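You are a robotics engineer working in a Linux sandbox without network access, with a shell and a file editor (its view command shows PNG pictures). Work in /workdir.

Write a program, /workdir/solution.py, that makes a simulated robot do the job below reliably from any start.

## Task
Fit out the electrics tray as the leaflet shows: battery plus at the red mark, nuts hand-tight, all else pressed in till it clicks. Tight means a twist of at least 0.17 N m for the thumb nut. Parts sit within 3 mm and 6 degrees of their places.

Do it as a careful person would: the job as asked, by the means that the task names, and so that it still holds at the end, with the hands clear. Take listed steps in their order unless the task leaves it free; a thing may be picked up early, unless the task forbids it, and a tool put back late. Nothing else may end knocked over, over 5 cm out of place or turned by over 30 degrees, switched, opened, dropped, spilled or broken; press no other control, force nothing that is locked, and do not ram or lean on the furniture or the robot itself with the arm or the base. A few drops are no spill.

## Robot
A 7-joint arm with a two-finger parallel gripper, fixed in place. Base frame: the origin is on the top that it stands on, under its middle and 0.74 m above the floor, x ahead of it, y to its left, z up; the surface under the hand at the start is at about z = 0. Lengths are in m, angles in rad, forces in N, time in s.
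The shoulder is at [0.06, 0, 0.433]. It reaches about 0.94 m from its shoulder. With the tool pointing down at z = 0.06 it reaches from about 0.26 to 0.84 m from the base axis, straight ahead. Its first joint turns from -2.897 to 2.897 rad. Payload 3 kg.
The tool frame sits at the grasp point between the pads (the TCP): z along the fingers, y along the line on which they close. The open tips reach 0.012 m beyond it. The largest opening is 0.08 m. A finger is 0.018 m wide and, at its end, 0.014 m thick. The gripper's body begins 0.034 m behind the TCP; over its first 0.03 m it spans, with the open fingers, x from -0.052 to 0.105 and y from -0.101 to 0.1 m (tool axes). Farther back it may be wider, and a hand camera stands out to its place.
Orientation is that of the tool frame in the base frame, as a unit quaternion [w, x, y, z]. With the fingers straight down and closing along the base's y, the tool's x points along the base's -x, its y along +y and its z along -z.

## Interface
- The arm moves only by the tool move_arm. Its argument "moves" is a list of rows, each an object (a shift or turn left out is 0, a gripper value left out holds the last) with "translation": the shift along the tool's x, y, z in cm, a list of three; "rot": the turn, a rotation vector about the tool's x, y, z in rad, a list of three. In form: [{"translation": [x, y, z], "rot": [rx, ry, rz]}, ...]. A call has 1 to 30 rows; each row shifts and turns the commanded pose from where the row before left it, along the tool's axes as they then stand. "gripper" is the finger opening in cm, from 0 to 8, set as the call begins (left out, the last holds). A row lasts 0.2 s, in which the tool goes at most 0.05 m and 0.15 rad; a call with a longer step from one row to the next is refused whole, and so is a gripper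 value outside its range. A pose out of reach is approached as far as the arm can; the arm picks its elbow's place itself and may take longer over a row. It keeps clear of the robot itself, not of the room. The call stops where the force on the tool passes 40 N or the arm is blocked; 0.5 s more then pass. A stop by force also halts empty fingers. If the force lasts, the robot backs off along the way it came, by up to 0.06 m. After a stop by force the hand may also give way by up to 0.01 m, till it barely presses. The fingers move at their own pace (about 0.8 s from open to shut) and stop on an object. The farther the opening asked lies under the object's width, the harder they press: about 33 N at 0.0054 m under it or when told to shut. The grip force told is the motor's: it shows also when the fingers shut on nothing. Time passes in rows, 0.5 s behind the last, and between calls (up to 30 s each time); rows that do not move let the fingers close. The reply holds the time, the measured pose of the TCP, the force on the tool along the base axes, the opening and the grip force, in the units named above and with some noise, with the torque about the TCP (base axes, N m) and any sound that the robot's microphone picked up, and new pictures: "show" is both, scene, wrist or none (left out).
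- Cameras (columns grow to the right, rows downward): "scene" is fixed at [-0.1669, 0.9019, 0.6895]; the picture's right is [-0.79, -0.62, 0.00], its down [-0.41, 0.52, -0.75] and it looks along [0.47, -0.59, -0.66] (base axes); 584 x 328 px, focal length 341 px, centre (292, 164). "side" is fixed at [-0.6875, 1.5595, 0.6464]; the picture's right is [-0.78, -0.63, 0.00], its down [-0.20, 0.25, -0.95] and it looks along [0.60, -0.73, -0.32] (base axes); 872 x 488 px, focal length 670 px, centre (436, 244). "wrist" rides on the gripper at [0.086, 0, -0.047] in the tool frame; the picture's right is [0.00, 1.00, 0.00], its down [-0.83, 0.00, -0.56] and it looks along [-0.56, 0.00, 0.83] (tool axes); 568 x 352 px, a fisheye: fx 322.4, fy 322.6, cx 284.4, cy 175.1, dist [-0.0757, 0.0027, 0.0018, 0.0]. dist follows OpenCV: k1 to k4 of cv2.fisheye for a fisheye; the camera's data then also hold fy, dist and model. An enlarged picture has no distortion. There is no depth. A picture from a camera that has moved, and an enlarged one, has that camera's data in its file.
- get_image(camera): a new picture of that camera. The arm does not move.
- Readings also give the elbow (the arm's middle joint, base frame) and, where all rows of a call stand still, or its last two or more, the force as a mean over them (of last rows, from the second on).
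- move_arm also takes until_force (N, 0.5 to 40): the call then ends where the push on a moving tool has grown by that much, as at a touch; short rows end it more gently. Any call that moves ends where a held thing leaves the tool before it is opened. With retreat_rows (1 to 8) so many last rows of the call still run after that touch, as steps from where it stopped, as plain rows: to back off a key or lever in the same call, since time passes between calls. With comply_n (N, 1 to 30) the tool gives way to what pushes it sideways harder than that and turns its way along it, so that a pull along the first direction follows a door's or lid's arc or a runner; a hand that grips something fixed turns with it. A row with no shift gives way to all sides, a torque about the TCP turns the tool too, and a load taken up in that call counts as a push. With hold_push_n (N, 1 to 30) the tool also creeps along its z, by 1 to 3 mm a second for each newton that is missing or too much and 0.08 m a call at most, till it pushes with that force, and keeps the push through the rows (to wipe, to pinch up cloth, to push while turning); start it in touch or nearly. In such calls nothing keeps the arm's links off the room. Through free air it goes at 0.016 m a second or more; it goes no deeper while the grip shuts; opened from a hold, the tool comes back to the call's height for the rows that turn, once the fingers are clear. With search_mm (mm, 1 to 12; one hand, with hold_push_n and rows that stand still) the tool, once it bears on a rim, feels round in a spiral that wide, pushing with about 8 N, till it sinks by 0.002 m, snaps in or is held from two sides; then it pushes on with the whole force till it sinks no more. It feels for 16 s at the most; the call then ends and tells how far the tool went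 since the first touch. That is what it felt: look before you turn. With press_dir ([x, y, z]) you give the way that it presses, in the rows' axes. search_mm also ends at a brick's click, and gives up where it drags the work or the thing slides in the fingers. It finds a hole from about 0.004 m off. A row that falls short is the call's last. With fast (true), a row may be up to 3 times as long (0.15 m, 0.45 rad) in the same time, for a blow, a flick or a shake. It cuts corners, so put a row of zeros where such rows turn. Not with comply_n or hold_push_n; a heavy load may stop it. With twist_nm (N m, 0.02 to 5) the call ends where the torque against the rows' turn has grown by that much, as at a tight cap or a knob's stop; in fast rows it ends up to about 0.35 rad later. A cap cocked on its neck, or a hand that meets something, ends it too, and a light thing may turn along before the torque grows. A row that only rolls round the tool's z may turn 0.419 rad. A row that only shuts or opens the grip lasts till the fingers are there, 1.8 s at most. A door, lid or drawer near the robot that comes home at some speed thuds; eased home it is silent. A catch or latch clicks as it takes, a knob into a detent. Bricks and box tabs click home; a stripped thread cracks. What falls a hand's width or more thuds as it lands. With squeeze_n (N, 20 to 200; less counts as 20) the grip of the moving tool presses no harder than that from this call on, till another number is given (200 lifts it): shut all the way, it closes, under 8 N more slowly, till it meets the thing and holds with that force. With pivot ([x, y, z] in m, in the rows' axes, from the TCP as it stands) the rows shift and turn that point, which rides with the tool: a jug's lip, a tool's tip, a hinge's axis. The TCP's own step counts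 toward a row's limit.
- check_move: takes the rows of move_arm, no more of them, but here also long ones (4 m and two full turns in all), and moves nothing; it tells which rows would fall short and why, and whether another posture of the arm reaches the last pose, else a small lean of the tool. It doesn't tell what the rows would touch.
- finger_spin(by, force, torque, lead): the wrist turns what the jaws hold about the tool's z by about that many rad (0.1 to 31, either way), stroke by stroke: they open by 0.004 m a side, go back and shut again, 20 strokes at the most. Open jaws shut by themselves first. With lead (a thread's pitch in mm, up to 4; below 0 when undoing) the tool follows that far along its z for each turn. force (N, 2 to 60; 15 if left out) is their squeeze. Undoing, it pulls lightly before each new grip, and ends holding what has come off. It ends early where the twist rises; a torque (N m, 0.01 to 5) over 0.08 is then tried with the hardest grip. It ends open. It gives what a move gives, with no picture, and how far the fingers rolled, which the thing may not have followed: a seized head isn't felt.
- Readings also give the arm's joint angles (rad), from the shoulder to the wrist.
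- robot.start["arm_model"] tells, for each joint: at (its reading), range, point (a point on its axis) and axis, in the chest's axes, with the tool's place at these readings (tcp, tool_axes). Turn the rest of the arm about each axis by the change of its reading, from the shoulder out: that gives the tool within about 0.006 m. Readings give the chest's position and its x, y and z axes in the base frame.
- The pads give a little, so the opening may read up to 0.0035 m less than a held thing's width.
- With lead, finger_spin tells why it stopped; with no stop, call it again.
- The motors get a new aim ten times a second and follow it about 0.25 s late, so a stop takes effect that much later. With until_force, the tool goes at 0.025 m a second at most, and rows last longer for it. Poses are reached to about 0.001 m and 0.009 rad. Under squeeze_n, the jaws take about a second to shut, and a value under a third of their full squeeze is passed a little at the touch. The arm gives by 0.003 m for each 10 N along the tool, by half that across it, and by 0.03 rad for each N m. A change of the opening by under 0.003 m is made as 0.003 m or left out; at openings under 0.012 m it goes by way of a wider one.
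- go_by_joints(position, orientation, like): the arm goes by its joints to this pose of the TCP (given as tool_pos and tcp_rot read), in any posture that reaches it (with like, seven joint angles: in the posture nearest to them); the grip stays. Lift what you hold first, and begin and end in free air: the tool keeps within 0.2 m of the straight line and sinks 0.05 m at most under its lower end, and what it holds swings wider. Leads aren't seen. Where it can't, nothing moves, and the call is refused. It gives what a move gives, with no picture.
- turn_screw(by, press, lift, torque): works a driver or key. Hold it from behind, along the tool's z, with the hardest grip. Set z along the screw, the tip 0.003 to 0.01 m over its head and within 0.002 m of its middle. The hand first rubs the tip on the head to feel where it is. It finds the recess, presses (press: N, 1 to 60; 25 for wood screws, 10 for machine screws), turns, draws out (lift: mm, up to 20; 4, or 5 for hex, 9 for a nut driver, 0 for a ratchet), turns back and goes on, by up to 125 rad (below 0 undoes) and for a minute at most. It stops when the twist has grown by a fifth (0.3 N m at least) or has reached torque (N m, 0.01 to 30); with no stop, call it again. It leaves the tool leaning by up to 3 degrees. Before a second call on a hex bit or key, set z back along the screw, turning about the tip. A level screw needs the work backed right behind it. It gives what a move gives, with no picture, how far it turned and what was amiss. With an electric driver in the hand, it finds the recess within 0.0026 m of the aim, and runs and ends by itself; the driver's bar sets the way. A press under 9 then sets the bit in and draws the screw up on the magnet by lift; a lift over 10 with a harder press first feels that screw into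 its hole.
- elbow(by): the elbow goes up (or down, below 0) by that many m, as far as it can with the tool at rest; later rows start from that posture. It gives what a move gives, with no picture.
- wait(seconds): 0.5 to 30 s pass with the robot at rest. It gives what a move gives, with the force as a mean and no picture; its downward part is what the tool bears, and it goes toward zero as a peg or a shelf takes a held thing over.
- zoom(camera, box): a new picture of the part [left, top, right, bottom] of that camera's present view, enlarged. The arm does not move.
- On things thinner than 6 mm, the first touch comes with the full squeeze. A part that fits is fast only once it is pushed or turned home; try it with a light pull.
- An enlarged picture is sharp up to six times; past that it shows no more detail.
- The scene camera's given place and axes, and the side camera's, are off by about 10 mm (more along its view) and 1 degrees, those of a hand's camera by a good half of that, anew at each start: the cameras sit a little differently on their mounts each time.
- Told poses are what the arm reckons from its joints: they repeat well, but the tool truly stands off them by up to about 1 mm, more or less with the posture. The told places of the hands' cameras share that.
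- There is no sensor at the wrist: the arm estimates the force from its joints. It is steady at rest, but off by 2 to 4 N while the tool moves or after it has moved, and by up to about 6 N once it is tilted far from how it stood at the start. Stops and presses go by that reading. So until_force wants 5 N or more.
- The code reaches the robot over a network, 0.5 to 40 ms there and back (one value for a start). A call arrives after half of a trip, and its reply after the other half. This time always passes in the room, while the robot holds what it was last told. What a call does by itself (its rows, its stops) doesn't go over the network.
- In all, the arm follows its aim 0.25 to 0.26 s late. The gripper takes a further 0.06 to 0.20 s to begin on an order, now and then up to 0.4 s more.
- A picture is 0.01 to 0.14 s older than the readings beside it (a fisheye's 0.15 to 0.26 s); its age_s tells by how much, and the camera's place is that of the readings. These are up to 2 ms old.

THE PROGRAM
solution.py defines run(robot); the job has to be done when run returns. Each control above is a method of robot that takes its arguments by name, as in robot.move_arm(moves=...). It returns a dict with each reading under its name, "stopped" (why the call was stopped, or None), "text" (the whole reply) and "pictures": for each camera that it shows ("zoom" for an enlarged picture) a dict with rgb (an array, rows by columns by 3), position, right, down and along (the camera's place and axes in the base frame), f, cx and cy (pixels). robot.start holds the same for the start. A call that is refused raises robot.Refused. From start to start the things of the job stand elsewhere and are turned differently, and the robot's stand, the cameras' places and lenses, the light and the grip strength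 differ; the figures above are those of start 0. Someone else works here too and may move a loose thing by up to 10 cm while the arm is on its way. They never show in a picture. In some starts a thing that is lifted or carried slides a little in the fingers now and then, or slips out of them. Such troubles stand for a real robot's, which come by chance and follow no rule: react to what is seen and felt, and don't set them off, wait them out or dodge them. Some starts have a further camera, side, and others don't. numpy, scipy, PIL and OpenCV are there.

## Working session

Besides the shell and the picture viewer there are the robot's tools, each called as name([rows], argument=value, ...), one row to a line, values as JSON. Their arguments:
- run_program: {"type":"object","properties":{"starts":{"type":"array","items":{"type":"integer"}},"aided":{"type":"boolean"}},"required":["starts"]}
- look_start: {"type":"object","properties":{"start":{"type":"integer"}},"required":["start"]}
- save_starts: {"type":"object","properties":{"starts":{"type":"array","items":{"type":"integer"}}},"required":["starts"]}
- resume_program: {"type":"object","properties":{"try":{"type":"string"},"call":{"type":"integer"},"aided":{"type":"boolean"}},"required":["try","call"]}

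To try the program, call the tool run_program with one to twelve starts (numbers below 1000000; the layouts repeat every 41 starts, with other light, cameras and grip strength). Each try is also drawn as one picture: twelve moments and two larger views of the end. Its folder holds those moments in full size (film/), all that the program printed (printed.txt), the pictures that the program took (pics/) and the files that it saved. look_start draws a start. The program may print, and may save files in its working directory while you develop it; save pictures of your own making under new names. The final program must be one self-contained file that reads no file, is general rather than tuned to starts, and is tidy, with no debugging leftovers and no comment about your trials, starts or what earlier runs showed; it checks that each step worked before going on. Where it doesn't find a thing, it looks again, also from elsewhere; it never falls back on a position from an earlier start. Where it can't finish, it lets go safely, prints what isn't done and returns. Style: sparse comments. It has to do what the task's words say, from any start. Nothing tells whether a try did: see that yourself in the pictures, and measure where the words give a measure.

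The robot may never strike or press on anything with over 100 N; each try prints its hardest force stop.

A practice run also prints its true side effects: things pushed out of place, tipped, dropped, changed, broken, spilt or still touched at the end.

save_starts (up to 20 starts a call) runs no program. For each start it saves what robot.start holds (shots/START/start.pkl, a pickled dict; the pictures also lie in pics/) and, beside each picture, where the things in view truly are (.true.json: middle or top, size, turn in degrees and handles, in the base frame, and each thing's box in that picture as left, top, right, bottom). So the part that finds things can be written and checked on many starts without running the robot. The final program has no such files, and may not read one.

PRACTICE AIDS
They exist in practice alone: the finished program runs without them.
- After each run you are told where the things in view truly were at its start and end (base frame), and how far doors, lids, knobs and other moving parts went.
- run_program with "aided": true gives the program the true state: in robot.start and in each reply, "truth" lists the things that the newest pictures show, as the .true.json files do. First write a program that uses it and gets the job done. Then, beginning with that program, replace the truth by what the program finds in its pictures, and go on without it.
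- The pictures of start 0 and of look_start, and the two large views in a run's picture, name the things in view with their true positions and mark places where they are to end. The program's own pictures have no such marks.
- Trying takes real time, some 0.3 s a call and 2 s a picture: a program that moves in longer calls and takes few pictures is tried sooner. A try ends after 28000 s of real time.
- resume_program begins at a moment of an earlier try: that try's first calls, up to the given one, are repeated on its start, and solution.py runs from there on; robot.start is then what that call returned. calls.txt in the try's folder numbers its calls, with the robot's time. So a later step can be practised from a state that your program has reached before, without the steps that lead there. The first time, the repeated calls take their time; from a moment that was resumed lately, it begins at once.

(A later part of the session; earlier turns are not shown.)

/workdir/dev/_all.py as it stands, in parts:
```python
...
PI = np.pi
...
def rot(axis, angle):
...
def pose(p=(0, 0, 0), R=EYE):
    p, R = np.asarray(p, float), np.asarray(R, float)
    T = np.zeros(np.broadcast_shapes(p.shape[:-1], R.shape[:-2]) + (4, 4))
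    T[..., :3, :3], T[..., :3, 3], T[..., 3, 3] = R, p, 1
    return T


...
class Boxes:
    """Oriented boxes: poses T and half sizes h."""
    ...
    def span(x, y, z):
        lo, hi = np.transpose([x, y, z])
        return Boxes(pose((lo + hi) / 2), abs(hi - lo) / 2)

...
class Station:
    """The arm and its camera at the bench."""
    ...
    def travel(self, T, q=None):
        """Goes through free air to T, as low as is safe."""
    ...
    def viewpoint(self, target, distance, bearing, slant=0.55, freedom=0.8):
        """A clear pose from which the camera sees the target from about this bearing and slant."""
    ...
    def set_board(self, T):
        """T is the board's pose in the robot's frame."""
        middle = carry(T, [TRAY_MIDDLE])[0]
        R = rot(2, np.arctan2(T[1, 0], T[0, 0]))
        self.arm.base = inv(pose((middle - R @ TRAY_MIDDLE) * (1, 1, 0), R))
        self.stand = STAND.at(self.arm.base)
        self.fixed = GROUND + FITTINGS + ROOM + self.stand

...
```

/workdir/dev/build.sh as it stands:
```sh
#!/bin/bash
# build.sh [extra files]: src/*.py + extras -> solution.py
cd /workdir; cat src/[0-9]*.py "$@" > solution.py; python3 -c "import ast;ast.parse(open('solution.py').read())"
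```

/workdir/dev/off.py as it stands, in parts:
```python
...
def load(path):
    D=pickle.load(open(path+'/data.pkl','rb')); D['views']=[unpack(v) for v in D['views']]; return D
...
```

run_program(starts=[26,27,28,29,30,31,32,33], aided=true)

```text
start 26: the program ran to its end; ended at 56 s after 58 calls; force stops 0; side effects: none; picture: runs/031_start26/film.png
truly, at the start (base frame, m): scooter battery middle [0.765, 0.249, 0.056], turned -141.0 degrees; hold-down bar middle [0.701, 0.298, 0.02], turned -150.0 degrees; ten amp fuse middle [0.301, -0.018, 0.018], turned -135.0 degrees; fifteen amp fuse middle [0.358, -0.275, 0.003], turned -22.0 degrees; ten amp fuse middle [0.257, -0.062, 0.018], turned -135.0 degrees; twenty amp fuse middle [0.236, -0.107, 0.012], turned 128.0 degrees; thirty amp fuse middle [0.213, -0.105, 0.018], turned -135.0 degrees; thumb nut middle [0.666, 0.401, 0.012], turned -45.0 degrees; thumb nut middle [0.583, 0.272, 0.017], turned -135.0 degrees; terminal cap middle [0.704, 0.434, 0.008], turned -157.0 degrees; terminal cap middle [0.552, 0.327, 0.017], turned 149.0 degrees; square relay middle [0.511, -0.077, 0.012], turned -49.0 degrees; square relay middle [0.29, -0.113, 0.028], turned -135.0 degrees; ignition unit middle [0.574, -0.026, 0.012], turned -47.0 degrees; finned regulator middle [0.276, -0.226, 0.028], turned -9.0 degrees; round flasher middle [0.244, -0.159, 0.03], turned -135.0 degrees
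truly, at the end (base frame, m): scooter battery middle [0.765, 0.249, 0.056], turned -141.0 degrees; hold-down bar middle [0.701, 0.298, 0.02], turned -150.0 degrees; five amp fuse middle [0.205, -0.191, 0.007], turned -135.0 degrees; ten amp fuse middle [0.301, -0.018, 0.018], turned -135.0 degrees; fifteen amp fuse middle [0.358, -0.275, 0.003], turned -22.0 degrees; ten amp fuse middle [0.257, -0.062, 0.018], turned -135.0 degrees; twenty amp fuse middle [0.236, -0.107, 0.012], turned 128.0 degrees; thirty amp fuse middle [0.213, -0.105, 0.018], turned -135.0 degrees; thumb nut middle [0.666, 0.401, 0.012], turned -45.0 degrees; thumb nut middle [0.583, 0.272, 0.017], turned -135.0 degrees; terminal cap middle [0.704, 0.434, 0.008], turned -157.0 degrees; terminal cap middle [0.552, 0.327, 0.017], turned 149.0 degrees; square relay middle [0.511, -0.077, 0.012], turned -49.0 degrees; square relay middle [0.29, -0.113, 0.028], turned -135.0 degrees; ignition unit middle [0.574, -0.026, 0.012], turned -47.0 degrees; finned regulator middle [0.276, -0.226, 0.028], turned -9.0 degrees
cal [435.3 103.3  -0. ] -135.05 [-0.2 -0.8 -4.5] [0.0086 0.0001 0.0076] 138

start 27: the program ran to its end; ended at 59 s after 56 calls; force stops 0; side effects: none; picture: runs/031_start27/film.png
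truly, at the start (base frame, m): scooter battery middle [0.67, -0.357, 0.056], turned 116.0 degrees; hold-down bar middle [0.559, -0.262, 0.015], turned 94.0 degrees; five amp fuse middle [0.107, -0.275, 0.018], turned -180.0 degrees; ten amp fuse middle [0.2, -0.275, 0.018], turned -180.0 degrees; fifteen amp fuse middle [0.085, -0.32, 0.012], turned 25.0 degrees; ten amp fuse middle [0.138, -0.275, 0.018], turned -180.0 degrees; twenty amp fuse middle [0.041, -0.42, 0.012], turned 57.0 degrees; thirty amp fuse middle [0.076, -0.275, 0.018], turned -180.0 degrees; thumb nut middle [0.691, -0.234, 0.017], turned 1.0 degrees; thumb nut middle [0.607, -0.257, 0.017], turned 17.0 degrees; terminal cap middle [0.736, -0.143, 0.008], turned -48.0 degrees; terminal cap middle [0.749, -0.381, 0.008], turned 117.0 degrees; square relay middle [0.372, -0.475, 0.012], turned 79.0 degrees; square relay middle [0.125, -0.335, 0.028], turned -180.0 degrees; ignition unit middle [0.3, -0.472, 0.012], turned 90.0 degrees; finned regulator middle [0.119, -0.407, 0.028], turned 151.0 degrees
truly, at the end (base frame, m): scooter battery middle [0.67, -0.357, 0.056], turned 116.0 degrees; hold-down bar middle [0.559, -0.262, 0.015], turned 94.0 degrees; five amp fuse middle [0.107, -0.275, 0.018], turned -180.0 degrees; ten amp fuse middle [0.2, -0.275, 0.018], turned -180.0 degrees; fifteen amp fuse middle [0.085, -0.32, 0.012], turned 25.0 degrees; ten amp fuse middle [0.138, -0.275, 0.018], turned -180.0 degrees; twenty amp fuse middle [0.041, -0.42, 0.012], turned 57.0 degrees; thirty amp fuse middle [0.076, -0.275, 0.018], turned -180.0 degrees; thumb nut middle [0.691, -0.234, 0.017], turned 1.0 degrees; thumb nut middle [0.607, -0.257, 0.017], turned 17.0 degrees; terminal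 cap middle [0.736, -0.143, 0.008], turned -48.0 degrees; terminal cap middle [0.749, -0.381, 0.008], turned 117.0 degrees; square relay middle [0.372, -0.475, 0.012], turned 79.0 degrees; square relay middle [0.125, -0.335, 0.028], turned -180.0 degrees; ignition unit middle [0.3, -0.472, 0.012], turned 90.0 degrees; finned regulator middle [0.119, -0.407, 0.028], turned 151.0 degrees
cal [ 379.9 -285.8   -0. ] -180.0 [  1.8   2.6 -12.8] [ 0.003   0.0093 -0.0012] 140

start 28: the program ran to its end; ended at 59 s after 56 calls; force stops 0; side effects: none; picture: runs/031_start28/film.png
truly, at the start (base frame, m): scooter battery middle [0.395, 0.545, 0.056], turned -90.0 degrees; hold-down bar middle [0.339, 0.635, 0.015], turned 4.0 degrees; five amp fuse middle [0.308, -0.019, 0.012], turned -90.0 degrees; ten amp fuse middle [0.275, 0.1, 0.018], turned -90.0 degrees; fifteen amp fuse middle [0.275, -0.055, 0.018], turned -90.0 degrees; ten amp fuse middle [0.311, -0.074, 0.012], turned -46.0 degrees; twenty amp fuse middle [0.234, 0.114, 0.012], turned -102.0 degrees; thirty amp fuse middle [0.478, 0.017, 0.003], turned 177.0 degrees; thumb nut middle [0.228, 0.596, 0.017], turned -24.0 degrees; thumb nut middle [0.297, 0.491, 0.017], turned 47.0 degrees; terminal cap middle [0.142, 0.584, 0.008], turned 143.0 degrees; terminal cap middle [0.454, 0.532, 0.008], turned 162.0 degrees; square relay middle [0.415, 0.252, 0.021], turned 79.0 degrees; square relay middle [0.335, 0.025, 0.028], turned -90.0 degrees; ignition unit middle [0.4, 0.075, 0.036], turned -90.0 degrees; finned regulator middle [0.382, -0.124, 0.021], turned -5.0 degrees
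truly, at the end (base frame, m): scooter battery middle [0.395, 0.545, 0.056], turned -90.0 degrees; hold-down bar middle [0.339, 0.635, 0.015], turned 4.0 degrees; five amp fuse middle [0.308, -0.019, 0.012], turned -90.0 degrees; ten amp fuse middle [0.275, 0.1, 0.018], turned -90.0 degrees; fifteen amp fuse middle [0.275, -0.055, 0.018], turned -90.0 degrees; ten amp fuse middle [0.311, -0.074, 0.012], turned -46.0 degrees; twenty amp fuse middle [0.234, 0.114, 0.012], turned -102.0 degrees; thirty amp fuse middle [0.478, 0.017, 0.003], turned 177.0 degrees; thumb nut middle [0.228, 0.596, 0.017], turned -24.0 degrees; thumb nut middle [0.297, 0.491, 0.017], turned 47.0 degrees; terminal cap middle [0.142, 0.584, 0.008], turned 143.0 degrees; terminal cap middle [0.454, 0.532, 0.008], turned 162.0 degrees; square relay middle [0.415, 0.252, 0.021], turned 79.0 degrees; square relay middle [0.335, 0.025, 0.028], turned -90.0 degrees; ignition unit middle [0.4, 0.075, 0.036], turned -90.0 degrees; finned regulator middle [0.382, -0.124, 0.021], turned -5.0 degrees
cal [284.9 280.8  -0. ] -89.99 [-1.4 -4.7  5.4] [-0.0071  0.0018  0.0035] 142

start 29: the program ran to its end; ended at 68 s after 57 calls; force stops 0; side effects: none; picture: runs/031_start29/film.png
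truly, at the start (base frame, m): scooter battery middle [0.395, 0.445, 0.056], turned -90.0 degrees; hold-down bar middle [0.325, 0.445, 0.022], turned -90.0 degrees; five amp fuse middle [0.275, -0.093, 0.018], turned -90.0 degrees; ten amp fuse middle [0.373, -0.089, 0.012], turned -87.0 degrees; fifteen amp fuse middle [0.307, -0.18, 0.012], turned -84.0 degrees; ten amp fuse middle [0.308, -0.036, 0.012], turned -14.0 degrees; twenty amp fuse middle [0.275, -0.031, 0.018], turned -90.0 degrees; thirty amp fuse middle [0.275, -0.124, 0.018], turned -90.0 degrees; thumb nut middle [0.227, 0.489, 0.017], turned 61.0 degrees; thumb nut middle [0.27, 0.405, 0.017], turned -90.0 degrees; terminal cap middle [0.172, 0.576, 0.008], turned 64.0 degrees; terminal cap middle [0.211, 0.368, 0.017], turned 20.0 degrees; square relay middle [0.473, 0.031, 0.012], turned 137.0 degrees; square relay middle [0.463, -0.116, 0.012], turned 0.0 degrees; ignition unit middle [0.4, -0.025, 0.036], turned -90.0 degrees; finned regulator middle [0.397, -0.173, 0.028], turned -120.0 degrees
truly, at the end (base frame, m): scooter battery middle [0.395, 0.445, 0.056], turned -90.0 degrees; hold-down bar middle [0.325, 0.445, 0.022], turned -90.0 degrees; five amp fuse middle [0.275, -0.093, 0.018], turned -90.0 degrees; ten amp fuse middle [0.373, -0.089, 0.012], turned -87.0 degrees; fifteen amp fuse middle [0.307, -0.18, 0.012], turned -84.0 degrees; ten amp fuse middle [0.308, -0.036, 0.012], turned -14.0 degrees; twenty amp fuse middle [0.275, -0.031, 0.018], turned -90.0 degrees; thirty amp fuse middle [0.275, -0.124, 0.018], turned -90.0 degrees; thumb nut middle [0.227, 0.489, 0.017], turned 61.0 degrees; thumb nut middle [0.27, 0.405, 0.017], turned -90.0 degrees; terminal cap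 middle [0.172, 0.576, 0.008], turned 64.0 degrees; terminal cap middle [0.211, 0.368, 0.017], turned 20.0 degrees; square relay middle [0.473, 0.031, 0.012], turned 137.0 degrees; square relay middle [0.463, -0.116, 0.012], turned 0.0 degrees; ignition unit middle [0.4, -0.025, 0.036], turned -90.0 degrees; finned regulator middle [0.397, -0.173, 0.028], turned -120.0 degrees
cal [286.4 180.3  -0. ] -90.0 [-0.5 -7.1  3. ] [ 0.0085 -0.0065  0.0009] 157

start 30: the program ran to its end; ended at 66 s after 54 calls; force stops 0; side effects: none; picture: runs/031_start30/film.png
truly, at the start (base frame, m): scooter battery middle [0.665, 0.106, 0.056], turned -135.0 degrees; hold-down bar middle [0.615, 0.155, 0.022], turned -135.0 degrees; five amp fuse middle [0.286, -0.251, 0.012], turned -88.0 degrees; ten amp fuse middle [0.284, -0.143, 0.012], turned -108.0 degrees; thirty amp fuse middle [0.314, -0.274, 0.012], turned 121.0 degrees; thumb nut middle [0.608, 0.226, 0.017], turned -135.0 degrees; thumb nut middle [0.557, 0.185, 0.017], turned -85.0 degrees; terminal cap middle [0.475, 0.395, 0.008], turned -34.0 degrees; terminal cap middle [0.652, 0.245, 0.017], turned -172.0 degrees; square relay middle [0.545, -0.046, 0.021], turned 45.0 degrees; square relay middle [0.255, -0.219, 0.028], turned -135.0 degrees; ignition unit middle [0.473, -0.2, 0.012], turned 26.0 degrees; finned regulator middle [0.269, -0.297, 0.028], turned -135.0 degrees; round flasher middle [0.209, -0.265, 0.03], turned -135.0 degrees; fuse cover middle [0.168, -0.133, 0.021], turned -135.0 degrees; electrics tray middle [0.4, -0.004, 0.07], turned -135.0 degrees
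truly, at the end (base frame, m): scooter battery middle [0.665, 0.106, 0.056], turned -135.0 degrees; hold-down bar middle [0.615, 0.155, 0.022], turned -135.0 degrees; five amp fuse middle [0.286, -0.251, 0.012], turned -88.0 degrees; ten amp fuse middle [0.284, -0.143, 0.012], turned -108.0 degrees; fifteen amp fuse middle [0.156, -0.233, 0.018], turned -135.0 degrees; ten amp fuse middle [0.216, -0.311, 0.012], turned -9.0 degrees; twenty amp fuse middle [0.241, -0.35, 0.012], turned -125.0 degrees; thumb nut middle [0.608, 0.226, 0.017], turned -135.0 degrees; thumb nut middle [0.557, 0.185, 0.017], turned -85.0 degrees; terminal cap middle [0.475, 0.395, 0.008], turned -34.0 degrees; terminal cap middle [0.652, 0.245, 0.017], turned -172.0 degrees; square relay middle [0.545, -0.046, 0.021], turned 45.0 degrees; square relay middle [0.255, -0.219, 0.028], turned -135.0 degrees; ignition unit middle [0.473, -0.2, 0.012], turned 26.0 degrees; finned regulator middle [0.269, -0.297, 0.028], turned -135.0 degrees; round flasher middle [0.209, -0.265, 0.03], turned -135.0 degrees
cal [399.   -2.7  -0. ] -134.99 [ 1.8 -3.5  3.4] [0.0055 0.0049 0.005 ] 157

start 31: the program ran to its end; ended at 59 s after 58 calls; force stops 0; side effects: none; picture: runs/031_start31/film.png
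truly, at the start (base frame, m): scooter battery middle [0.395, 0.645, 0.056], turned -90.0 degrees; hold-down bar middle [0.322, 0.674, 0.022], turned -95.0 degrees; five amp fuse middle [0.309, 0.214, 0.012], turned 50.0 degrees; ten amp fuse middle [0.383, 0.126, 0.012], turned 172.0 degrees; fifteen amp fuse middle [0.275, 0.045, 0.018], turned -90.0 degrees; ten amp fuse middle [0.334, 0.02, 0.012], turned -106.0 degrees; twenty amp fuse middle [0.475, 0.084, 0.003], turned 31.0 degrees; thirty amp fuse middle [0.374, 0.025, 0.012], turned -97.0 degrees; thumb nut middle [0.27, 0.69, 0.017], turned -90.0 degrees; thumb nut middle [0.27, 0.605, 0.017], turned -90.0 degrees; terminal cap middle [0.121, 0.669, 0.008], turned -92.0 degrees; terminal cap middle [0.204, 0.571, 0.017], turned 152.0 degrees; square relay middle [0.467, 0.257, 0.012], turned 8.0 degrees; square relay middle [0.335, 0.125, 0.028], turned -90.0 degrees; ignition unit middle [0.484, 0.332, 0.028], turned 180.0 degrees; finned regulator middle [0.4, 0.08, 0.028], turned -90.0 degrees
truly, at the end (base frame, m): scooter battery middle [0.395, 0.645, 0.056], turned -90.0 degrees; hold-down bar middle [0.322, 0.674, 0.022], turned -95.0 degrees; five amp fuse middle [0.309, 0.214, 0.012], turned 50.0 degrees; ten amp fuse middle [0.383, 0.126, 0.012], turned 172.0 degrees; fifteen amp fuse middle [0.275, 0.045, 0.018], turned -90.0 degrees; ten amp fuse middle [0.334, 0.02, 0.012], turned -106.0 degrees; twenty amp fuse middle [0.475, 0.084, 0.003], turned 31.0 degrees; thirty amp fuse middle [0.374, 0.025, 0.012], turned -97.0 degrees; thumb nut middle [0.27, 0.69, 0.017], turned -90.0 degrees; thumb nut middle [0.27, 0.605, 0.017], turned -90.0 degrees; terminal cap middle [0.121, 0.669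, 0.008], turned -92.0 degrees; terminal cap middle [0.204, 0.571, 0.017], turned 152.0 degrees; square relay middle [0.467, 0.257, 0.012], turned 8.0 degrees; square relay middle [0.335, 0.125, 0.028], turned -90.0 degrees; ignition unit middle [0.484, 0.332, 0.028], turned 180.0 degrees; finned regulator middle [0.4, 0.08, 0.028], turned -90.0 degrees
cal [284.7 382.5  -0. ] -89.68 [-5.2  0.6 -5.5] [ 0.0123 -0.0029  0.0035] 145

start 32: the program ran to its end; ended at 60 s after 60 calls; force stops 0; side effects: none; picture: runs/031_start32/film.png
truly, at the start (base frame, m): scooter battery middle [0.645, -0.345, 0.056], turned 180.0 degrees; hold-down bar middle [0.645, -0.275, 0.022], turned 180.0 degrees; five amp fuse middle [0.109, -0.333, 0.012], turned -146.0 degrees; ten amp fuse middle [0.191, -0.248, 0.012], turned -103.0 degrees; fifteen amp fuse middle [0.045, -0.225, 0.018], turned 180.0 degrees; ten amp fuse middle [0.007, -0.419, 0.003], turned -74.0 degrees; twenty amp fuse middle [0.015, -0.293, 0.007], turned 174.0 degrees; thirty amp fuse middle [-0.005, -0.224, 0.003], turned 164.0 degrees; thumb nut middle [0.703, -0.194, 0.017], turned 144.0 degrees; thumb nut middle [0.605, -0.22, 0.017], turned -180.0 degrees; terminal cap middle [0.688, -0.059, 0.008], turned 78.0 degrees; terminal cap middle [0.557, -0.244, 0.017], turned 177.0 degrees; square relay middle [0.19, -0.285, 0.028], turned 180.0 degrees; square relay middle [0.125, -0.285, 0.028], turned 180.0 degrees; ignition unit middle [0.329, -0.431, 0.012], turned -115.0 degrees; finned regulator middle [0.04, -0.355, 0.028], turned -44.0 degrees
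truly, at the end (base frame, m): scooter battery middle [0.645, -0.345, 0.056], turned 180.0 degrees; hold-down bar middle [0.645, -0.275, 0.022], turned 180.0 degrees; five amp fuse middle [0.109, -0.333, 0.012], turned -146.0 degrees; ten amp fuse middle [0.191, -0.248, 0.012], turned -103.0 degrees; fifteen amp fuse middle [0.045, -0.225, 0.018], turned 180.0 degrees; ten amp fuse middle [0.007, -0.419, 0.003], turned -74.0 degrees; twenty amp fuse middle [0.015, -0.293, 0.007], turned 174.0 degrees; thirty amp fuse middle [-0.005, -0.224, 0.003], turned 164.0 degrees; thumb nut middle [0.703, -0.194, 0.017], turned 144.0 degrees; thumb nut middle [0.605, -0.22, 0.017], turned -180.0 degrees; terminal cap middle [0.688, -0.059, 0.008], turned 78.0 degrees; terminal cap middle [0.557, -0.244, 0.017], turned 177.0 degrees; square relay middle [0.19, -0.285, 0.028], turned 180.0 degrees; square relay middle [0.125, -0.285, 0.028], turned 180.0 degrees; ignition unit middle [0.329, -0.431, 0.012], turned -115.0 degrees; finned regulator middle [0.04, -0.355, 0.028], turned -44.0 degrees
cal [ 379.4 -233.9   -0. ] 179.96 [-6.3  3.3  4.1] [ 0.0064 -0.0017  0.0005] 160

start 33: the program ran to its end; ended at 60 s after 60 calls; force stops 0; side effects: none; picture: runs/031_start33/film.png
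truly, at the start (base frame, m): scooter battery middle [0.395, 0.645, 0.056], turned -90.0 degrees; hold-down bar middle [0.218, 0.553, 0.015], turned 3.0 degrees; five amp fuse middle [0.21, 0.188, 0.012], turned 129.0 degrees; ten amp fuse middle [0.304, 0.079, 0.012], turned 13.0 degrees; fifteen amp fuse middle [0.314, 0.159, 0.012], turned 98.0 degrees; ten amp fuse middle [0.488, 0.063, 0.003], turned -9.0 degrees; twenty amp fuse middle [0.345, 0.155, 0.012], turned 9.0 degrees; thirty amp fuse middle [0.296, 0.212, 0.012], turned -80.0 degrees; thumb nut middle [0.229, 0.738, 0.017], turned 25.0 degrees; thumb nut middle [0.328, 0.617, 0.017], turned -116.0 degrees; terminal cap middle [0.276, 0.799, 0.008], turned -76.0 degrees; terminal cap middle [0.264, 0.613, 0.017], turned -121.0 degrees; square relay middle [0.441, 0.261, 0.03], turned 179.0 degrees; square relay middle [0.333, 0.005, 0.018], turned 31.0 degrees; ignition unit middle [0.461, 0.206, 0.027], turned -97.0 degrees; finned regulator middle [0.4, 0.08, 0.028], turned -90.0 degrees
truly, at the end (base frame, m): scooter battery middle [0.395, 0.645, 0.056], turned -90.0 degrees; hold-down bar middle [0.218, 0.553, 0.015], turned 3.0 degrees; five amp fuse middle [0.21, 0.188, 0.012], turned 129.0 degrees; ten amp fuse middle [0.304, 0.079, 0.012], turned 13.0 degrees; fifteen amp fuse middle [0.314, 0.159, 0.012], turned 98.0 degrees; ten amp fuse middle [0.488, 0.063, 0.003], turned -9.0 degrees; twenty amp fuse middle [0.345, 0.155, 0.012], turned 9.0 degrees; thirty amp fuse middle [0.296, 0.212, 0.012], turned -80.0 degrees; thumb nut middle [0.229, 0.738, 0.017], turned 25.0 degrees; thumb nut middle [0.328, 0.617, 0.017], turned -116.0 degrees; terminal cap middle [0.276, 0.799, 0.008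], turned -76.0 degrees; terminal cap middle [0.264, 0.613, 0.017], turned -121.0 degrees; square relay middle [0.441, 0.261, 0.03], turned 179.0 degrees; square relay middle [0.333, 0.005, 0.018], turned 31.0 degrees; ignition unit middle [0.461, 0.206, 0.027], turned -97.0 degrees; finned regulator middle [0.4, 0.08, 0.028], turned -90.0 degrees
cal [286.1 379.7  -0. ] -89.99 [ 2.2 -4.4  5.8] [-0.0001 -0.0018  0.006 ] 154
```

run_program(starts=[34,35,36,37,38,39,40], aided=true)

```text
start 34: the program ran to its end; ended at 55 s after 51 calls; force stops 1, the hardest at 40 N; side effects: none; picture: runs/032_start34/film.png
truly, at the start (base frame, m): scooter battery middle [0.345, 0.645, 0.056], turned -90.0 degrees; hold-down bar middle [0.275, 0.645, 0.022], turned -90.0 degrees; five amp fuse middle [0.236, 0.023, 0.012], turned -80.0 degrees; ten amp fuse middle [0.286, 0.157, 0.012], turned 84.0 degrees; fifteen amp fuse middle [0.292, 0.021, 0.012], turned -80.0 degrees; ten amp fuse middle [0.371, 0.154, 0.012], turned 163.0 degrees; twenty amp fuse middle [0.225, 0.169, 0.018], turned -90.0 degrees; thirty amp fuse middle [0.442, 0.005, 0.003], turned -164.0 degrees; thumb nut middle [0.22, 0.69, 0.017], turned -90.0 degrees; thumb nut middle [0.174, 0.561, 0.017], turned -98.0 degrees; terminal cap middle [0.223, 0.648, 0.017], turned 176.0 degrees; terminal cap middle [0.232, 0.75, 0.008], turned 120.0 degrees; square relay middle [0.425, 0.234, 0.012], turned 1.0 degrees; square relay middle [0.321, 0.114, 0.021], turned 31.0 degrees; ignition unit middle [0.366, 0.215, 0.036], turned -92.0 degrees; finned regulator middle [0.338, 0.032, 0.028], turned 102.0 degrees
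truly, at the end (base frame, m): scooter battery middle [0.345, 0.645, 0.056], turned -90.0 degrees; hold-down bar middle [0.275, 0.645, 0.022], turned -90.0 degrees; five amp fuse middle [0.236, 0.023, 0.012], turned -80.0 degrees; ten amp fuse middle [0.286, 0.157, 0.012], turned 84.0 degrees; fifteen amp fuse middle [0.292, 0.021, 0.012], turned -80.0 degrees; ten amp fuse middle [0.371, 0.154, 0.012], turned 163.0 degrees; twenty amp fuse middle [0.225, 0.169, 0.018], turned -90.0 degrees; thirty amp fuse middle [0.442, 0.005, 0.003], turned -164.0 degrees; thumb nut middle [0.22, 0.69, 0.017], turned -90.0 degrees; thumb nut middle [0.174, 0.561, 0.017], turned -98.0 degrees; terminal cap middle [0.223, 0.648, 0.017], turned 176.0 degrees; terminal cap middle [0.232, 0.75, 0.008], turned 120.0 degrees; square relay middle [0.425, 0.234, 0.012], turned 1.0 degrees; square relay middle [0.321, 0.114, 0.021], turned 31.0 degrees; ignition unit middle [0.366, 0.215, 0.036], turned -92.0 degrees; finned regulator middle [0.338, 0.032, 0.028], turned 102.0 degrees
cal [236.1 379.4  -0. ] -89.98 [-7.1 -0.3 -1. ] [ 0.0114 -0.0002 -0.0009] 120

start 35: the program ran to its end; ended at 61 s after 56 calls; force stops 0; side effects: none; picture: runs/032_start35/film.png
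truly, at the start (base frame, m): scooter battery middle [0.621, -0.387, 0.056], turned -166.0 degrees; hold-down bar middle [0.645, -0.325, 0.022], turned -180.0 degrees; five amp fuse middle [0.212, -0.296, 0.012], turned -171.0 degrees; ten amp fuse middle [0.371, -0.158, 0.003], turned -76.0 degrees; fifteen amp fuse middle [0.045, -0.275, 0.018], turned -180.0 degrees; ten amp fuse middle [0.215, -0.255, 0.012], turned 24.0 degrees; twenty amp fuse middle [0.091, -0.324, 0.012], turned -173.0 degrees; thirty amp fuse middle [0.108, -0.423, 0.012], turned -25.0 degrees; thumb nut middle [0.69, -0.27, 0.017], turned -180.0 degrees; thumb nut middle [0.583, -0.284, 0.017], turned -124.0 degrees; terminal cap middle [0.801, -0.22, 0.008], turned -15.0 degrees; terminal cap middle [0.791, -0.324, 0.008], turned 110.0 degrees; square relay middle [0.167, -0.462, 0.012], turned 76.0 degrees; square relay middle [0.112, -0.373, 0.021], turned -113.0 degrees; ignition unit middle [0.34, -0.477, 0.012], turned 64.0 degrees; finned regulator middle [-0.02, -0.386, 0.021], turned 2.0 degrees
truly, at the end (base frame, m): scooter battery middle [0.621, -0.387, 0.056], turned -166.0 degrees; hold-down bar middle [0.645, -0.325, 0.022], turned -180.0 degrees; five amp fuse middle [0.212, -0.296, 0.012], turned -171.0 degrees; ten amp fuse middle [0.371, -0.158, 0.003], turned -76.0 degrees; fifteen amp fuse middle [0.045, -0.275, 0.018], turned -180.0 degrees; ten amp fuse middle [0.215, -0.255, 0.012], turned 24.0 degrees; twenty amp fuse middle [0.091, -0.324, 0.012], turned -173.0 degrees; thirty amp fuse middle [0.108, -0.423, 0.012], turned -25.0 degrees; thumb nut middle [0.69, -0.27, 0.017], turned -180.0 degrees; thumb nut middle [0.583, -0.284, 0.017], turned -124.0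 degrees; terminal cap middle [0.801, -0.22, 0.008], turned -15.0 degrees; terminal cap middle [0.791, -0.324, 0.008], turned 110.0 degrees; square relay middle [0.167, -0.462, 0.012], turned 76.0 degrees; square relay middle [0.112, -0.373, 0.021], turned -113.0 degrees; ignition unit middle [0.34, -0.477, 0.012], turned 64.0 degrees; finned regulator middle [-0.02, -0.386, 0.021], turned 2.0 degrees
cal [ 379.2 -285.2   -0. ] -179.98 [ 4.8 -2.3 -3.2] [ 0.      0.0009 -0.0058] 125

start 36: the program ran to its end; ended at 60 s after 56 calls; force stops 0; side effects: none; picture: runs/032_start36/film.png
truly, at the start (base frame, m): scooter battery middle [0.645, -0.395, 0.056], turned 180.0 degrees; hold-down bar middle [0.707, -0.335, 0.02], turned 8.0 degrees; five amp fuse middle [0.101, -0.305, 0.012], turned -98.0 degrees; ten amp fuse middle [0.042, -0.397, 0.012], turned 174.0 degrees; fifteen amp fuse middle [0.017, -0.318, 0.007], turned 180.0 degrees; ten amp fuse middle [0.121, -0.422, 0.012], turned 8.0 degrees; twenty amp fuse middle [0.131, -0.387, 0.012], turned 142.0 degrees; thirty amp fuse middle [0.159, -0.334, 0.012], turned -178.0 degrees; thumb nut middle [0.671, -0.262, 0.017], turned 30.0 degrees; thumb nut middle [0.59, -0.288, 0.017], turned -125.0 degrees; terminal cap middle [0.697, -0.192, 0.017], turned -10.0 degrees; terminal cap middle [0.605, -0.215, 0.017], turned 180.0 degrees; square relay middle [0.19, -0.335, 0.028], turned -180.0 degrees; square relay middle [0.125, -0.335, 0.028], turned -180.0 degrees; ignition unit middle [0.235, -0.475, 0.012], turned 98.0 degrees; finned regulator middle [0.08, -0.4, 0.028], turned -180.0 degrees
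truly, at the end (base frame, m): scooter battery middle [0.645, -0.395, 0.056], turned 180.0 degrees; hold-down bar middle [0.707, -0.335, 0.02], turned 8.0 degrees; five amp fuse middle [0.101, -0.305, 0.012], turned -98.0 degrees; ten amp fuse middle [0.042, -0.397, 0.012], turned 174.0 degrees; fifteen amp fuse middle [0.017, -0.318, 0.007], turned 180.0 degrees; ten amp fuse middle [0.121, -0.422, 0.012], turned 8.0 degrees; twenty amp fuse middle [0.131, -0.387, 0.012], turned 142.0 degrees; thirty amp fuse middle [0.159, -0.334, 0.012], turned -178.0 degrees; thumb nut middle [0.671, -0.262, 0.017], turned 30.0 degrees; thumb nut middle [0.59, -0.288, 0.017], turned -125.0 degrees; terminal cap middle [0.697, -0.192, 0.017], turned -10.0 degrees; terminal cap middle [0.605, -0.215, 0.017], turned 180.0 degrees; square relay middle [0.19, -0.335, 0.028], turned -180.0 degrees; square relay middle [0.125, -0.335, 0.028], turned -180.0 degrees; ignition unit middle [0.235, -0.475, 0.012], turned 98.0 degrees; finned regulator middle [0.08, -0.4, 0.028], turned -180.0 degrees
cal [ 380.8 -286.    -0. ] -179.94 [  8.1   1.3 -13.7] [-0.0021  0.0043 -0.0036] 129

start 37: the program ran to its end; ended at 61 s after 58 calls; force stops 0; side effects: none; picture: runs/032_start37/film.png
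truly, at the start (base frame, m): scooter battery middle [0.395, 0.645, 0.056], turned -90.0 degrees; hold-down bar middle [0.325, 0.645, 0.022], turned -90.0 degrees; five amp fuse middle [0.199, 0.211, 0.012], turned -11.0 degrees; ten amp fuse middle [0.418, 0.126, 0.012], turned -75.0 degrees; fifteen amp fuse middle [0.416, 0.146, 0.012], turned -80.0 degrees; ten amp fuse middle [0.409, 0.089, 0.02], turned 136.0 degrees; twenty amp fuse middle [0.373, 0.098, 0.012], turned 142.0 degrees; thirty amp fuse middle [0.307, 0.143, 0.012], turned 10.0 degrees; thumb nut middle [0.27, 0.69, 0.017], turned -90.0 degrees; thumb nut middle [0.28, 0.619, 0.017], turned -157.0 degrees; terminal cap middle [0.143, 0.718, 0.008], turned -72.0 degrees; terminal cap middle [0.181, 0.627, 0.017], turned -67.0 degrees; square relay middle [0.371, 0.196, 0.021], turned -13.0 degrees; square relay middle [0.295, 0.079, 0.029], turned 46.0 degrees; ignition unit middle [0.474, 0.406, 0.012], turned -177.0 degrees; finned regulator middle [0.369, 0.141, 0.028], turned -90.0 degrees
truly, at the end (base frame, m): scooter battery middle [0.395, 0.645, 0.056], turned -90.0 degrees; hold-down bar middle [0.325, 0.645, 0.022], turned -90.0 degrees; five amp fuse middle [0.199, 0.211, 0.012], turned -11.0 degrees; ten amp fuse middle [0.418, 0.126, 0.012], turned -75.0 degrees; fifteen amp fuse middle [0.416, 0.146, 0.012], turned -80.0 degrees; ten amp fuse middle [0.409, 0.089, 0.02], turned 136.0 degrees; twenty amp fuse middle [0.373, 0.098, 0.012], turned 142.0 degrees; thirty amp fuse middle [0.307, 0.143, 0.012], turned 10.0 degrees; thumb nut middle [0.27, 0.69, 0.017], turned -90.0 degrees; thumb nut middle [0.28, 0.619, 0.017], turned -157.0 degrees; terminal cap middle [0.143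, 0.718, 0.008], turned -72.0 degrees; terminal cap middle [0.181, 0.627, 0.017], turned -67.0 degrees; square relay middle [0.371, 0.196, 0.021], turned -13.0 degrees; square relay middle [0.295, 0.079, 0.029], turned 46.0 degrees; ignition unit middle [0.474, 0.406, 0.012], turned -177.0 degrees; finned regulator middle [0.369, 0.141, 0.028], turned -90.0 degrees
cal [284.6 380.3  -0. ] -89.98 [-1.6 -3.2 -4.9] [ 0.0046 -0.006  -0.0034] 127

start 38: the program ran to its end; ended at 69 s after 57 calls; force stops 0; side effects: none; picture: runs/032_start38/film.png
truly, at the start (base frame, m): scooter battery middle [0.395, 0.445, 0.056], turned -90.0 degrees; hold-down bar middle [0.325, 0.445, 0.022], turned -90.0 degrees; five amp fuse middle [0.296, -0.048, 0.012], turned -62.0 degrees; ten amp fuse middle [0.373, -0.179, 0.012], turned -90.0 degrees; fifteen amp fuse middle [0.325, -0.206, 0.003], turned -123.0 degrees; ten amp fuse middle [0.275, -0.062, 0.018], turned -90.0 degrees; twenty amp fuse middle [0.138, 0.266, 0.003], turned 119.0 degrees; thirty amp fuse middle [0.304, 0.004, 0.012], turned 166.0 degrees; thumb nut middle [0.254, 0.534, 0.017], turned 53.0 degrees; thumb nut middle [0.284, 0.424, 0.017], turned -153.0 degrees; terminal cap middle [0.205, 0.585, 0.008], turned 27.0 degrees; terminal cap middle [0.224, 0.349, 0.017], turned 172.0 degrees; square relay middle [0.408, -0.026, 0.028], turned -97.0 degrees; square relay middle [0.273, -0.191, 0.018], turned -49.0 degrees; ignition unit middle [0.475, 0.119, 0.012], turned 80.0 degrees; finned regulator middle [0.412, -0.207, 0.02], turned 165.0 degrees
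truly, at the end (base frame, m): scooter battery middle [0.395, 0.445, 0.056], turned -90.0 degrees; hold-down bar middle [0.325, 0.445, 0.022], turned -90.0 degrees; five amp fuse middle [0.296, -0.048, 0.012], turned -62.0 degrees; ten amp fuse middle [0.373, -0.179, 0.012], turned -90.0 degrees; fifteen amp fuse middle [0.325, -0.206, 0.003], turned -123.0 degrees; ten amp fuse middle [0.275, -0.062, 0.018], turned -90.0 degrees; twenty amp fuse middle [0.138, 0.266, 0.003], turned 119.0 degrees; thirty amp fuse middle [0.304, 0.004, 0.012], turned 166.0 degrees; thumb nut middle [0.254, 0.534, 0.017], turned 53.0 degrees; thumb nut middle [0.284, 0.424, 0.017], turned -153.0 degrees; terminal cap middle [0.205, 0.585, 0.008], turned 27.0 degrees; terminal cap middle [0.224, 0.349, 0.017], turned 172.0 degrees; square relay middle [0.408, -0.026, 0.028], turned -97.0 degrees; square relay middle [0.273, -0.191, 0.018], turned -49.0 degrees; ignition unit middle [0.475, 0.119, 0.012], turned 80.0 degrees; finned regulator middle [0.412, -0.207, 0.02], turned 165.0 degrees
cal [284.3 180.7  -0. ] -89.99 [-2.4 -0.4 -7.1] [-0.0023  0.0045  0.0057] 134

start 39: the program ran to its end; ended at 60 s after 57 calls; force stops 0; side effects: none; picture: runs/032_start39/film.png
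truly, at the start (base frame, m): scooter battery middle [0.395, 0.545, 0.056], turned -90.0 degrees; hold-down bar middle [0.325, 0.545, 0.022], turned -90.0 degrees; five amp fuse middle [0.303, -0.082, 0.012], turned -90.0 degrees; ten amp fuse middle [0.214, 0.112, 0.012], turned -123.0 degrees; fifteen amp fuse middle [0.338, -0.041, 0.012], turned 8.0 degrees; ten amp fuse middle [0.296, 0.021, 0.012], turned 135.0 degrees; twenty amp fuse middle [0.38, 0.043, 0.012], turned 109.0 degrees; thirty amp fuse middle [0.275, -0.024, 0.018], turned -90.0 degrees; thumb nut middle [0.267, 0.578, 0.017], turned 55.0 degrees; thumb nut middle [0.253, 0.517, 0.017], turned 0.0 degrees; terminal cap middle [0.181, 0.604, 0.017], turned 156.0 degrees; terminal cap middle [0.464, 0.509, 0.008], turned -108.0 degrees; square relay middle [0.335, 0.09, 0.028], turned -90.0 degrees; square relay middle [0.335, 0.025, 0.028], turned -90.0 degrees; ignition unit middle [0.422, 0.098, 0.036], turned -60.0 degrees; finned regulator middle [0.4, -0.02, 0.028], turned -90.0 degrees
truly, at the end (base frame, m): scooter battery middle [0.395, 0.545, 0.056], turned -90.0 degrees; hold-down bar middle [0.325, 0.545, 0.022], turned -90.0 degrees; five amp fuse middle [0.303, -0.082, 0.012], turned -90.0 degrees; ten amp fuse middle [0.214, 0.112, 0.012], turned -123.0 degrees; fifteen amp fuse middle [0.338, -0.041, 0.012], turned 8.0 degrees; ten amp fuse middle [0.296, 0.021, 0.012], turned 135.0 degrees; twenty amp fuse middle [0.38, 0.043, 0.012], turned 109.0 degrees; thirty amp fuse middle [0.275, -0.024, 0.018], turned -90.0 degrees; thumb nut middle [0.267, 0.578, 0.017], turned 55.0 degrees; thumb nut middle [0.253, 0.517, 0.017], turned 0.0 degrees; terminal cap middle [0.181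, 0.604, 0.017], turned 156.0 degrees; terminal cap middle [0.464, 0.509, 0.008], turned -108.0 degrees; square relay middle [0.335, 0.09, 0.028], turned -90.0 degrees; square relay middle [0.335, 0.025, 0.028], turned -90.0 degrees; ignition unit middle [0.422, 0.098, 0.036], turned -60.0 degrees; finned regulator middle [0.4, -0.02, 0.028], turned -90.0 degrees
cal [284.3 279.   -0. ] -89.98 [ 0.4 -4.9  3.2] [ 0.0064 -0.0019 -0.0155] 135

start 40: the program ran to its end; ended at 66 s after 57 calls; force stops 0; side effects: none; picture: runs/032_start40/film.png
truly, at the start (base frame, m): scooter battery middle [0.395, 0.445, 0.056], turned -90.0 degrees; hold-down bar middle [0.354, 0.473, 0.016], turned 88.0 degrees; five amp fuse middle [0.272, -0.015, 0.02], turned 29.0 degrees; ten amp fuse middle [0.419, -0.07, 0.012], turned 126.0 degrees; fifteen amp fuse middle [0.298, -0.181, 0.012], turned -89.0 degrees; ten amp fuse middle [0.398, -0.043, 0.02], turned -169.0 degrees; twenty amp fuse middle [0.318, -0.11, 0.012], turned -94.0 degrees; thirty amp fuse middle [0.3, -0.121, 0.012], turned 0.0 degrees; thumb nut middle [0.25, 0.488, 0.017], turned 19.0 degrees; thumb nut middle [0.229, 0.416, 0.017], turned 90.0 degrees; terminal cap middle [0.147, 0.542, 0.008], turned 78.0 degrees; terminal cap middle [0.185, 0.396, 0.017], turned -40.0 degrees; square relay middle [0.462, 0.025, 0.012], turned -177.0 degrees; square relay middle [0.335, -0.075, 0.028], turned -90.0 degrees; ignition unit middle [0.481, -0.04, 0.012], turned -101.0 degrees; finned regulator middle [0.417, -0.15, 0.028], turned -151.0 degrees
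truly, at the end (base frame, m): scooter battery middle [0.395, 0.445, 0.056], turned -90.0 degrees; hold-down bar middle [0.354, 0.473, 0.016], turned 88.0 degrees; five amp fuse middle [0.272, -0.015, 0.02], turned 29.0 degrees; ten amp fuse middle [0.419, -0.07, 0.012], turned 126.0 degrees; fifteen amp fuse middle [0.298, -0.181, 0.012], turned -89.0 degrees; ten amp fuse middle [0.398, -0.043, 0.02], turned -169.0 degrees; twenty amp fuse middle [0.318, -0.11, 0.012], turned -94.0 degrees; thirty amp fuse middle [0.3, -0.121, 0.012], turned 0.0 degrees; thumb nut middle [0.25, 0.488, 0.017], turned 19.0 degrees; thumb nut middle [0.229, 0.416, 0.017], turned 90.0 degrees; terminal cap middle [0.147, 0.542, 0.008], turned 78.0 degrees; terminal cap middle [0.185, 0.396, 0.017], turned -40.0 degrees; square relay middle [0.462, 0.025, 0.012], turned -177.0 degrees; square relay middle [0.335, -0.075, 0.028], turned -90.0 degrees; ignition unit middle [0.481, -0.04, 0.012], turned -101.0 degrees; finned regulator middle [0.417, -0.15, 0.028], turned -151.0 degrees
cal [286.3 180.1  -0. ] -90.02 [ 3.2 -0.7  3.8] [-0.0047 -0.0021  0.0013] 140
```

```bash
cd /workdir; cut -c1-330 runs/032_start34/calls.txt | grep -v zoom | tail -32; ls runs/032_start34 runs/032_start34/film
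```

```text
1 0.9 s move_arm
2 2.5 s go_by_joints
3 3.6 s wait
5 6.2 s go_by_joints
6 7.2 s wait
8 9.9 s go_by_joints
9 11.0 s wait
12 18.3 s go_by_joints
13 19.3 s wait
15 22.4 s go_by_joints
16 23.4 s wait
18 27.1 s go_by_joints
19 28.1 s wait
21 30.9 s go_by_joints
22 31.9 s wait
27 36.9 s go_by_joints
28 37.9 s wait
33 40.5 s go_by_joints
34 41.5 s wait
39 46.2 s go_by_joints
40 47.2 s wait
45 51.9 s go_by_joints
46 52.9 s wait
51 55.3 s go_by_joints
runs/032_start34:
calls.txt
data.pkl
film
film.png
pics
printed.txt
solution.py

runs/032_start34/film:
00_0s.png
01_6s.png
02_6s.png
03_18s.png
04_23s.png
05_31s.png
06_31s.png
07_37s.png
08_46s.png
09_52s.png
10_52s.png
11_55s.png
```

View /workdir/runs/032_start34/film.png

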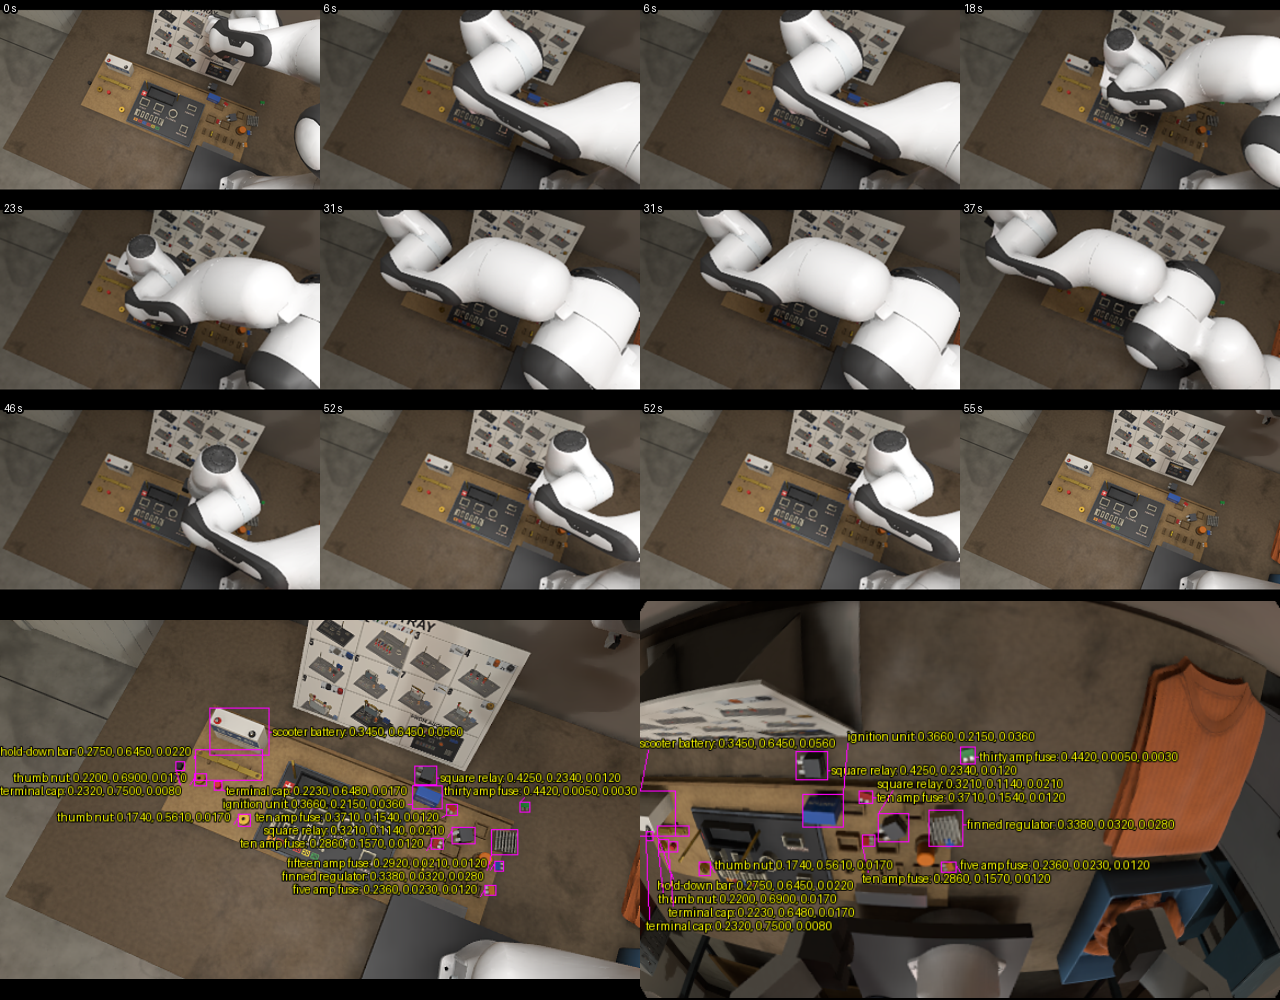

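```bash
cd /workdir; cat > dev/x.py <<'E'
import pickle
def run(robot):
    lens=pickle.load(open('/workdir/shots/0/start.pkl','rb')) if 0 else None
    print(robot.start['text'])
    robot.start['pictures']={'wrist':robot.get_image(camera='wrist')['pictures']['wrist']}
    S=Station(robot); S.set_board(pose((236.1,379.4,0),rot(2,-PI/2))); S.loose=Boxes.span((-500,500),(-200,230),(0,110))
    T,q=S.viewpoint(np.array([330,20.0,10]),400,0,0.45); print(S.arm.q,q,T.round(2))
    sw=S.arm.swing
    def swing(q,T=None,depth=0):
        print('swing',q.round(2),depth)
        try: sw(q,T,depth)
        finally: print(S.arm.text)
    S.arm.swing=swing
    try: S.travel(T,q)
    except Trouble as e: print(e)
    robot.get_image(camera='scene')
    try: robot.get_image(camera='side')
    except Exception as e: print(e)
E
dev/build.sh dev/x.py
```

```text
(no output)
```

resume_program(try="032_start34", call=46)

```text
start 34: the program ran to its end; ended at 55 s after 4 calls; force stops 1, the hardest at 40 N; side effects: none; picture: runs/033_start34/film.png
truly, at the start (base frame, m): scooter battery middle [0.345, 0.645, 0.056], turned -90.0 degrees; hold-down bar middle [0.275, 0.645, 0.022], turned -90.0 degrees; five amp fuse middle [0.236, 0.023, 0.012], turned -80.0 degrees; ten amp fuse middle [0.286, 0.157, 0.012], turned 84.0 degrees; fifteen amp fuse middle [0.292, 0.021, 0.012], turned -80.0 degrees; ten amp fuse middle [0.371, 0.154, 0.012], turned 163.0 degrees; twenty amp fuse middle [0.225, 0.169, 0.018], turned -90.0 degrees; thirty amp fuse middle [0.442, 0.005, 0.003], turned -164.0 degrees; thumb nut middle [0.22, 0.69, 0.017], turned -90.0 degrees; thumb nut middle [0.174, 0.561, 0.017], turned -98.0 degrees; terminal cap middle [0.223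, 0.648, 0.017], turned 176.0 degrees; terminal cap middle [0.232, 0.75, 0.008], turned 120.0 degrees; square relay middle [0.425, 0.234, 0.012], turned 1.0 degrees; square relay middle [0.321, 0.114, 0.021], turned 31.0 degrees; ignition unit middle [0.366, 0.215, 0.036], turned -92.0 degrees; finned regulator middle [0.338, 0.032, 0.028], turned 102.0 degrees
truly, at the end (base frame, m): scooter battery middle [0.345, 0.645, 0.056], turned -90.0 degrees; hold-down bar middle [0.275, 0.645, 0.022], turned -90.0 degrees; five amp fuse middle [0.236, 0.023, 0.012], turned -80.0 degrees; ten amp fuse middle [0.286, 0.157, 0.012], turned 84.0 degrees; fifteen amp fuse middle [0.292, 0.021, 0.012], turned -80.0 degrees; ten amp fuse middle [0.371, 0.154, 0.012], turned 163.0 degrees; twenty amp fuse middle [0.225, 0.169, 0.018], turned -90.0 degrees; thirty amp fuse middle [0.442, 0.005, 0.003], turned -164.0 degrees; thumb nut middle [0.22, 0.69, 0.017], turned -90.0 degrees; thumb nut middle [0.174, 0.561, 0.017], turned -98.0 degrees; terminal cap middle [0.223, 0.648, 0.017], turned 176.0 degrees; terminal cap middle [0.232, 0.75, 0.008], turned 120.0 degrees; square relay middle [0.425, 0.234, 0.012], turned 1.0 degrees; square relay middle [0.321, 0.114, 0.021], turned 31.0 degrees; ignition unit middle [0.366, 0.215, 0.036], turned -92.0 degrees; finned regulator middle [0.338, 0.032, 0.028], turned 102.0 degrees
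t: 52.9
tool_pos: [0.3152, 0.1867, 0.2985]
tcp_rot: [0.056, 0.83, 0.549, -0.085]
ft_force: [0.0, -1.1, 0.6]
mean force: [-0.04, -1.07, 0.56]
wrist_torque: [0.07, 0.09, -0.02]
grip_width: 0.0801
finger_force: 0.1
joint angles: [0.991, -0.414, -0.344, 2.824, -0.291, 0.915, -3.421]
elbow: [0.053, -0.0619, 0.7541]
chest position: [-0.0002, 0.0, 0.4331]
chest axes: [[1.0, 0.0, 0.0], [0.0, 1.0, 0.0], [0.0, 0.0, 1.0]]
[ 0.991 -0.414 -0.344  2.824 -0.291  0.915 -3.421] [-1.02945093 -0.74321482  0.36636864  2.81295972  0.37865427  1.23509988
 -2.70691515] [[ 9.6000e-01  2.0000e-01 -1.9000e-01  5.3558e+02]
 [ 1.9000e-01 -9.8000e-01 -4.0000e-02  6.2790e+01]
 [-2.0000e-01  0.0000e+00 -9.8000e-01  3.7878e+02]
 [ 0.0000e+00  0.0000e+00  0.0000e+00  1.0000e+00]]
swing [-0.02  0.    0.    2.1   0.    1.   -3.06] 0
t: 55.2
tool_pos: [0.5821, 0.0311, 0.41]
tcp_rot: [0.013, 0.999, 0.032, 0.006]
ft_force: [1.4, -1.1, -0.1]
wrist_torque: [0.15, 0.18, 0.03]
grip_width: 0.0801
finger_force: 0.1
joint angles: [0.134, -0.058, -0.066, 2.196, -0.035, 0.991, -3.119]
elbow: [0.124, 0.0031, 0.7528]
chest position: [-0.0002, 0.0, 0.4331]
chest axes: [[1.0, -0.0001, 0.0], [0.0001, 1.0, 0.0], [0.0, 0.0, 1.0]]
stops so far: 1, the hardest at 40 N
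stopped: the force on the tool passed its limit at 40 N (the readings are from after the stop); the commanded pose is now the measured one
the arm was stopped on its way
```

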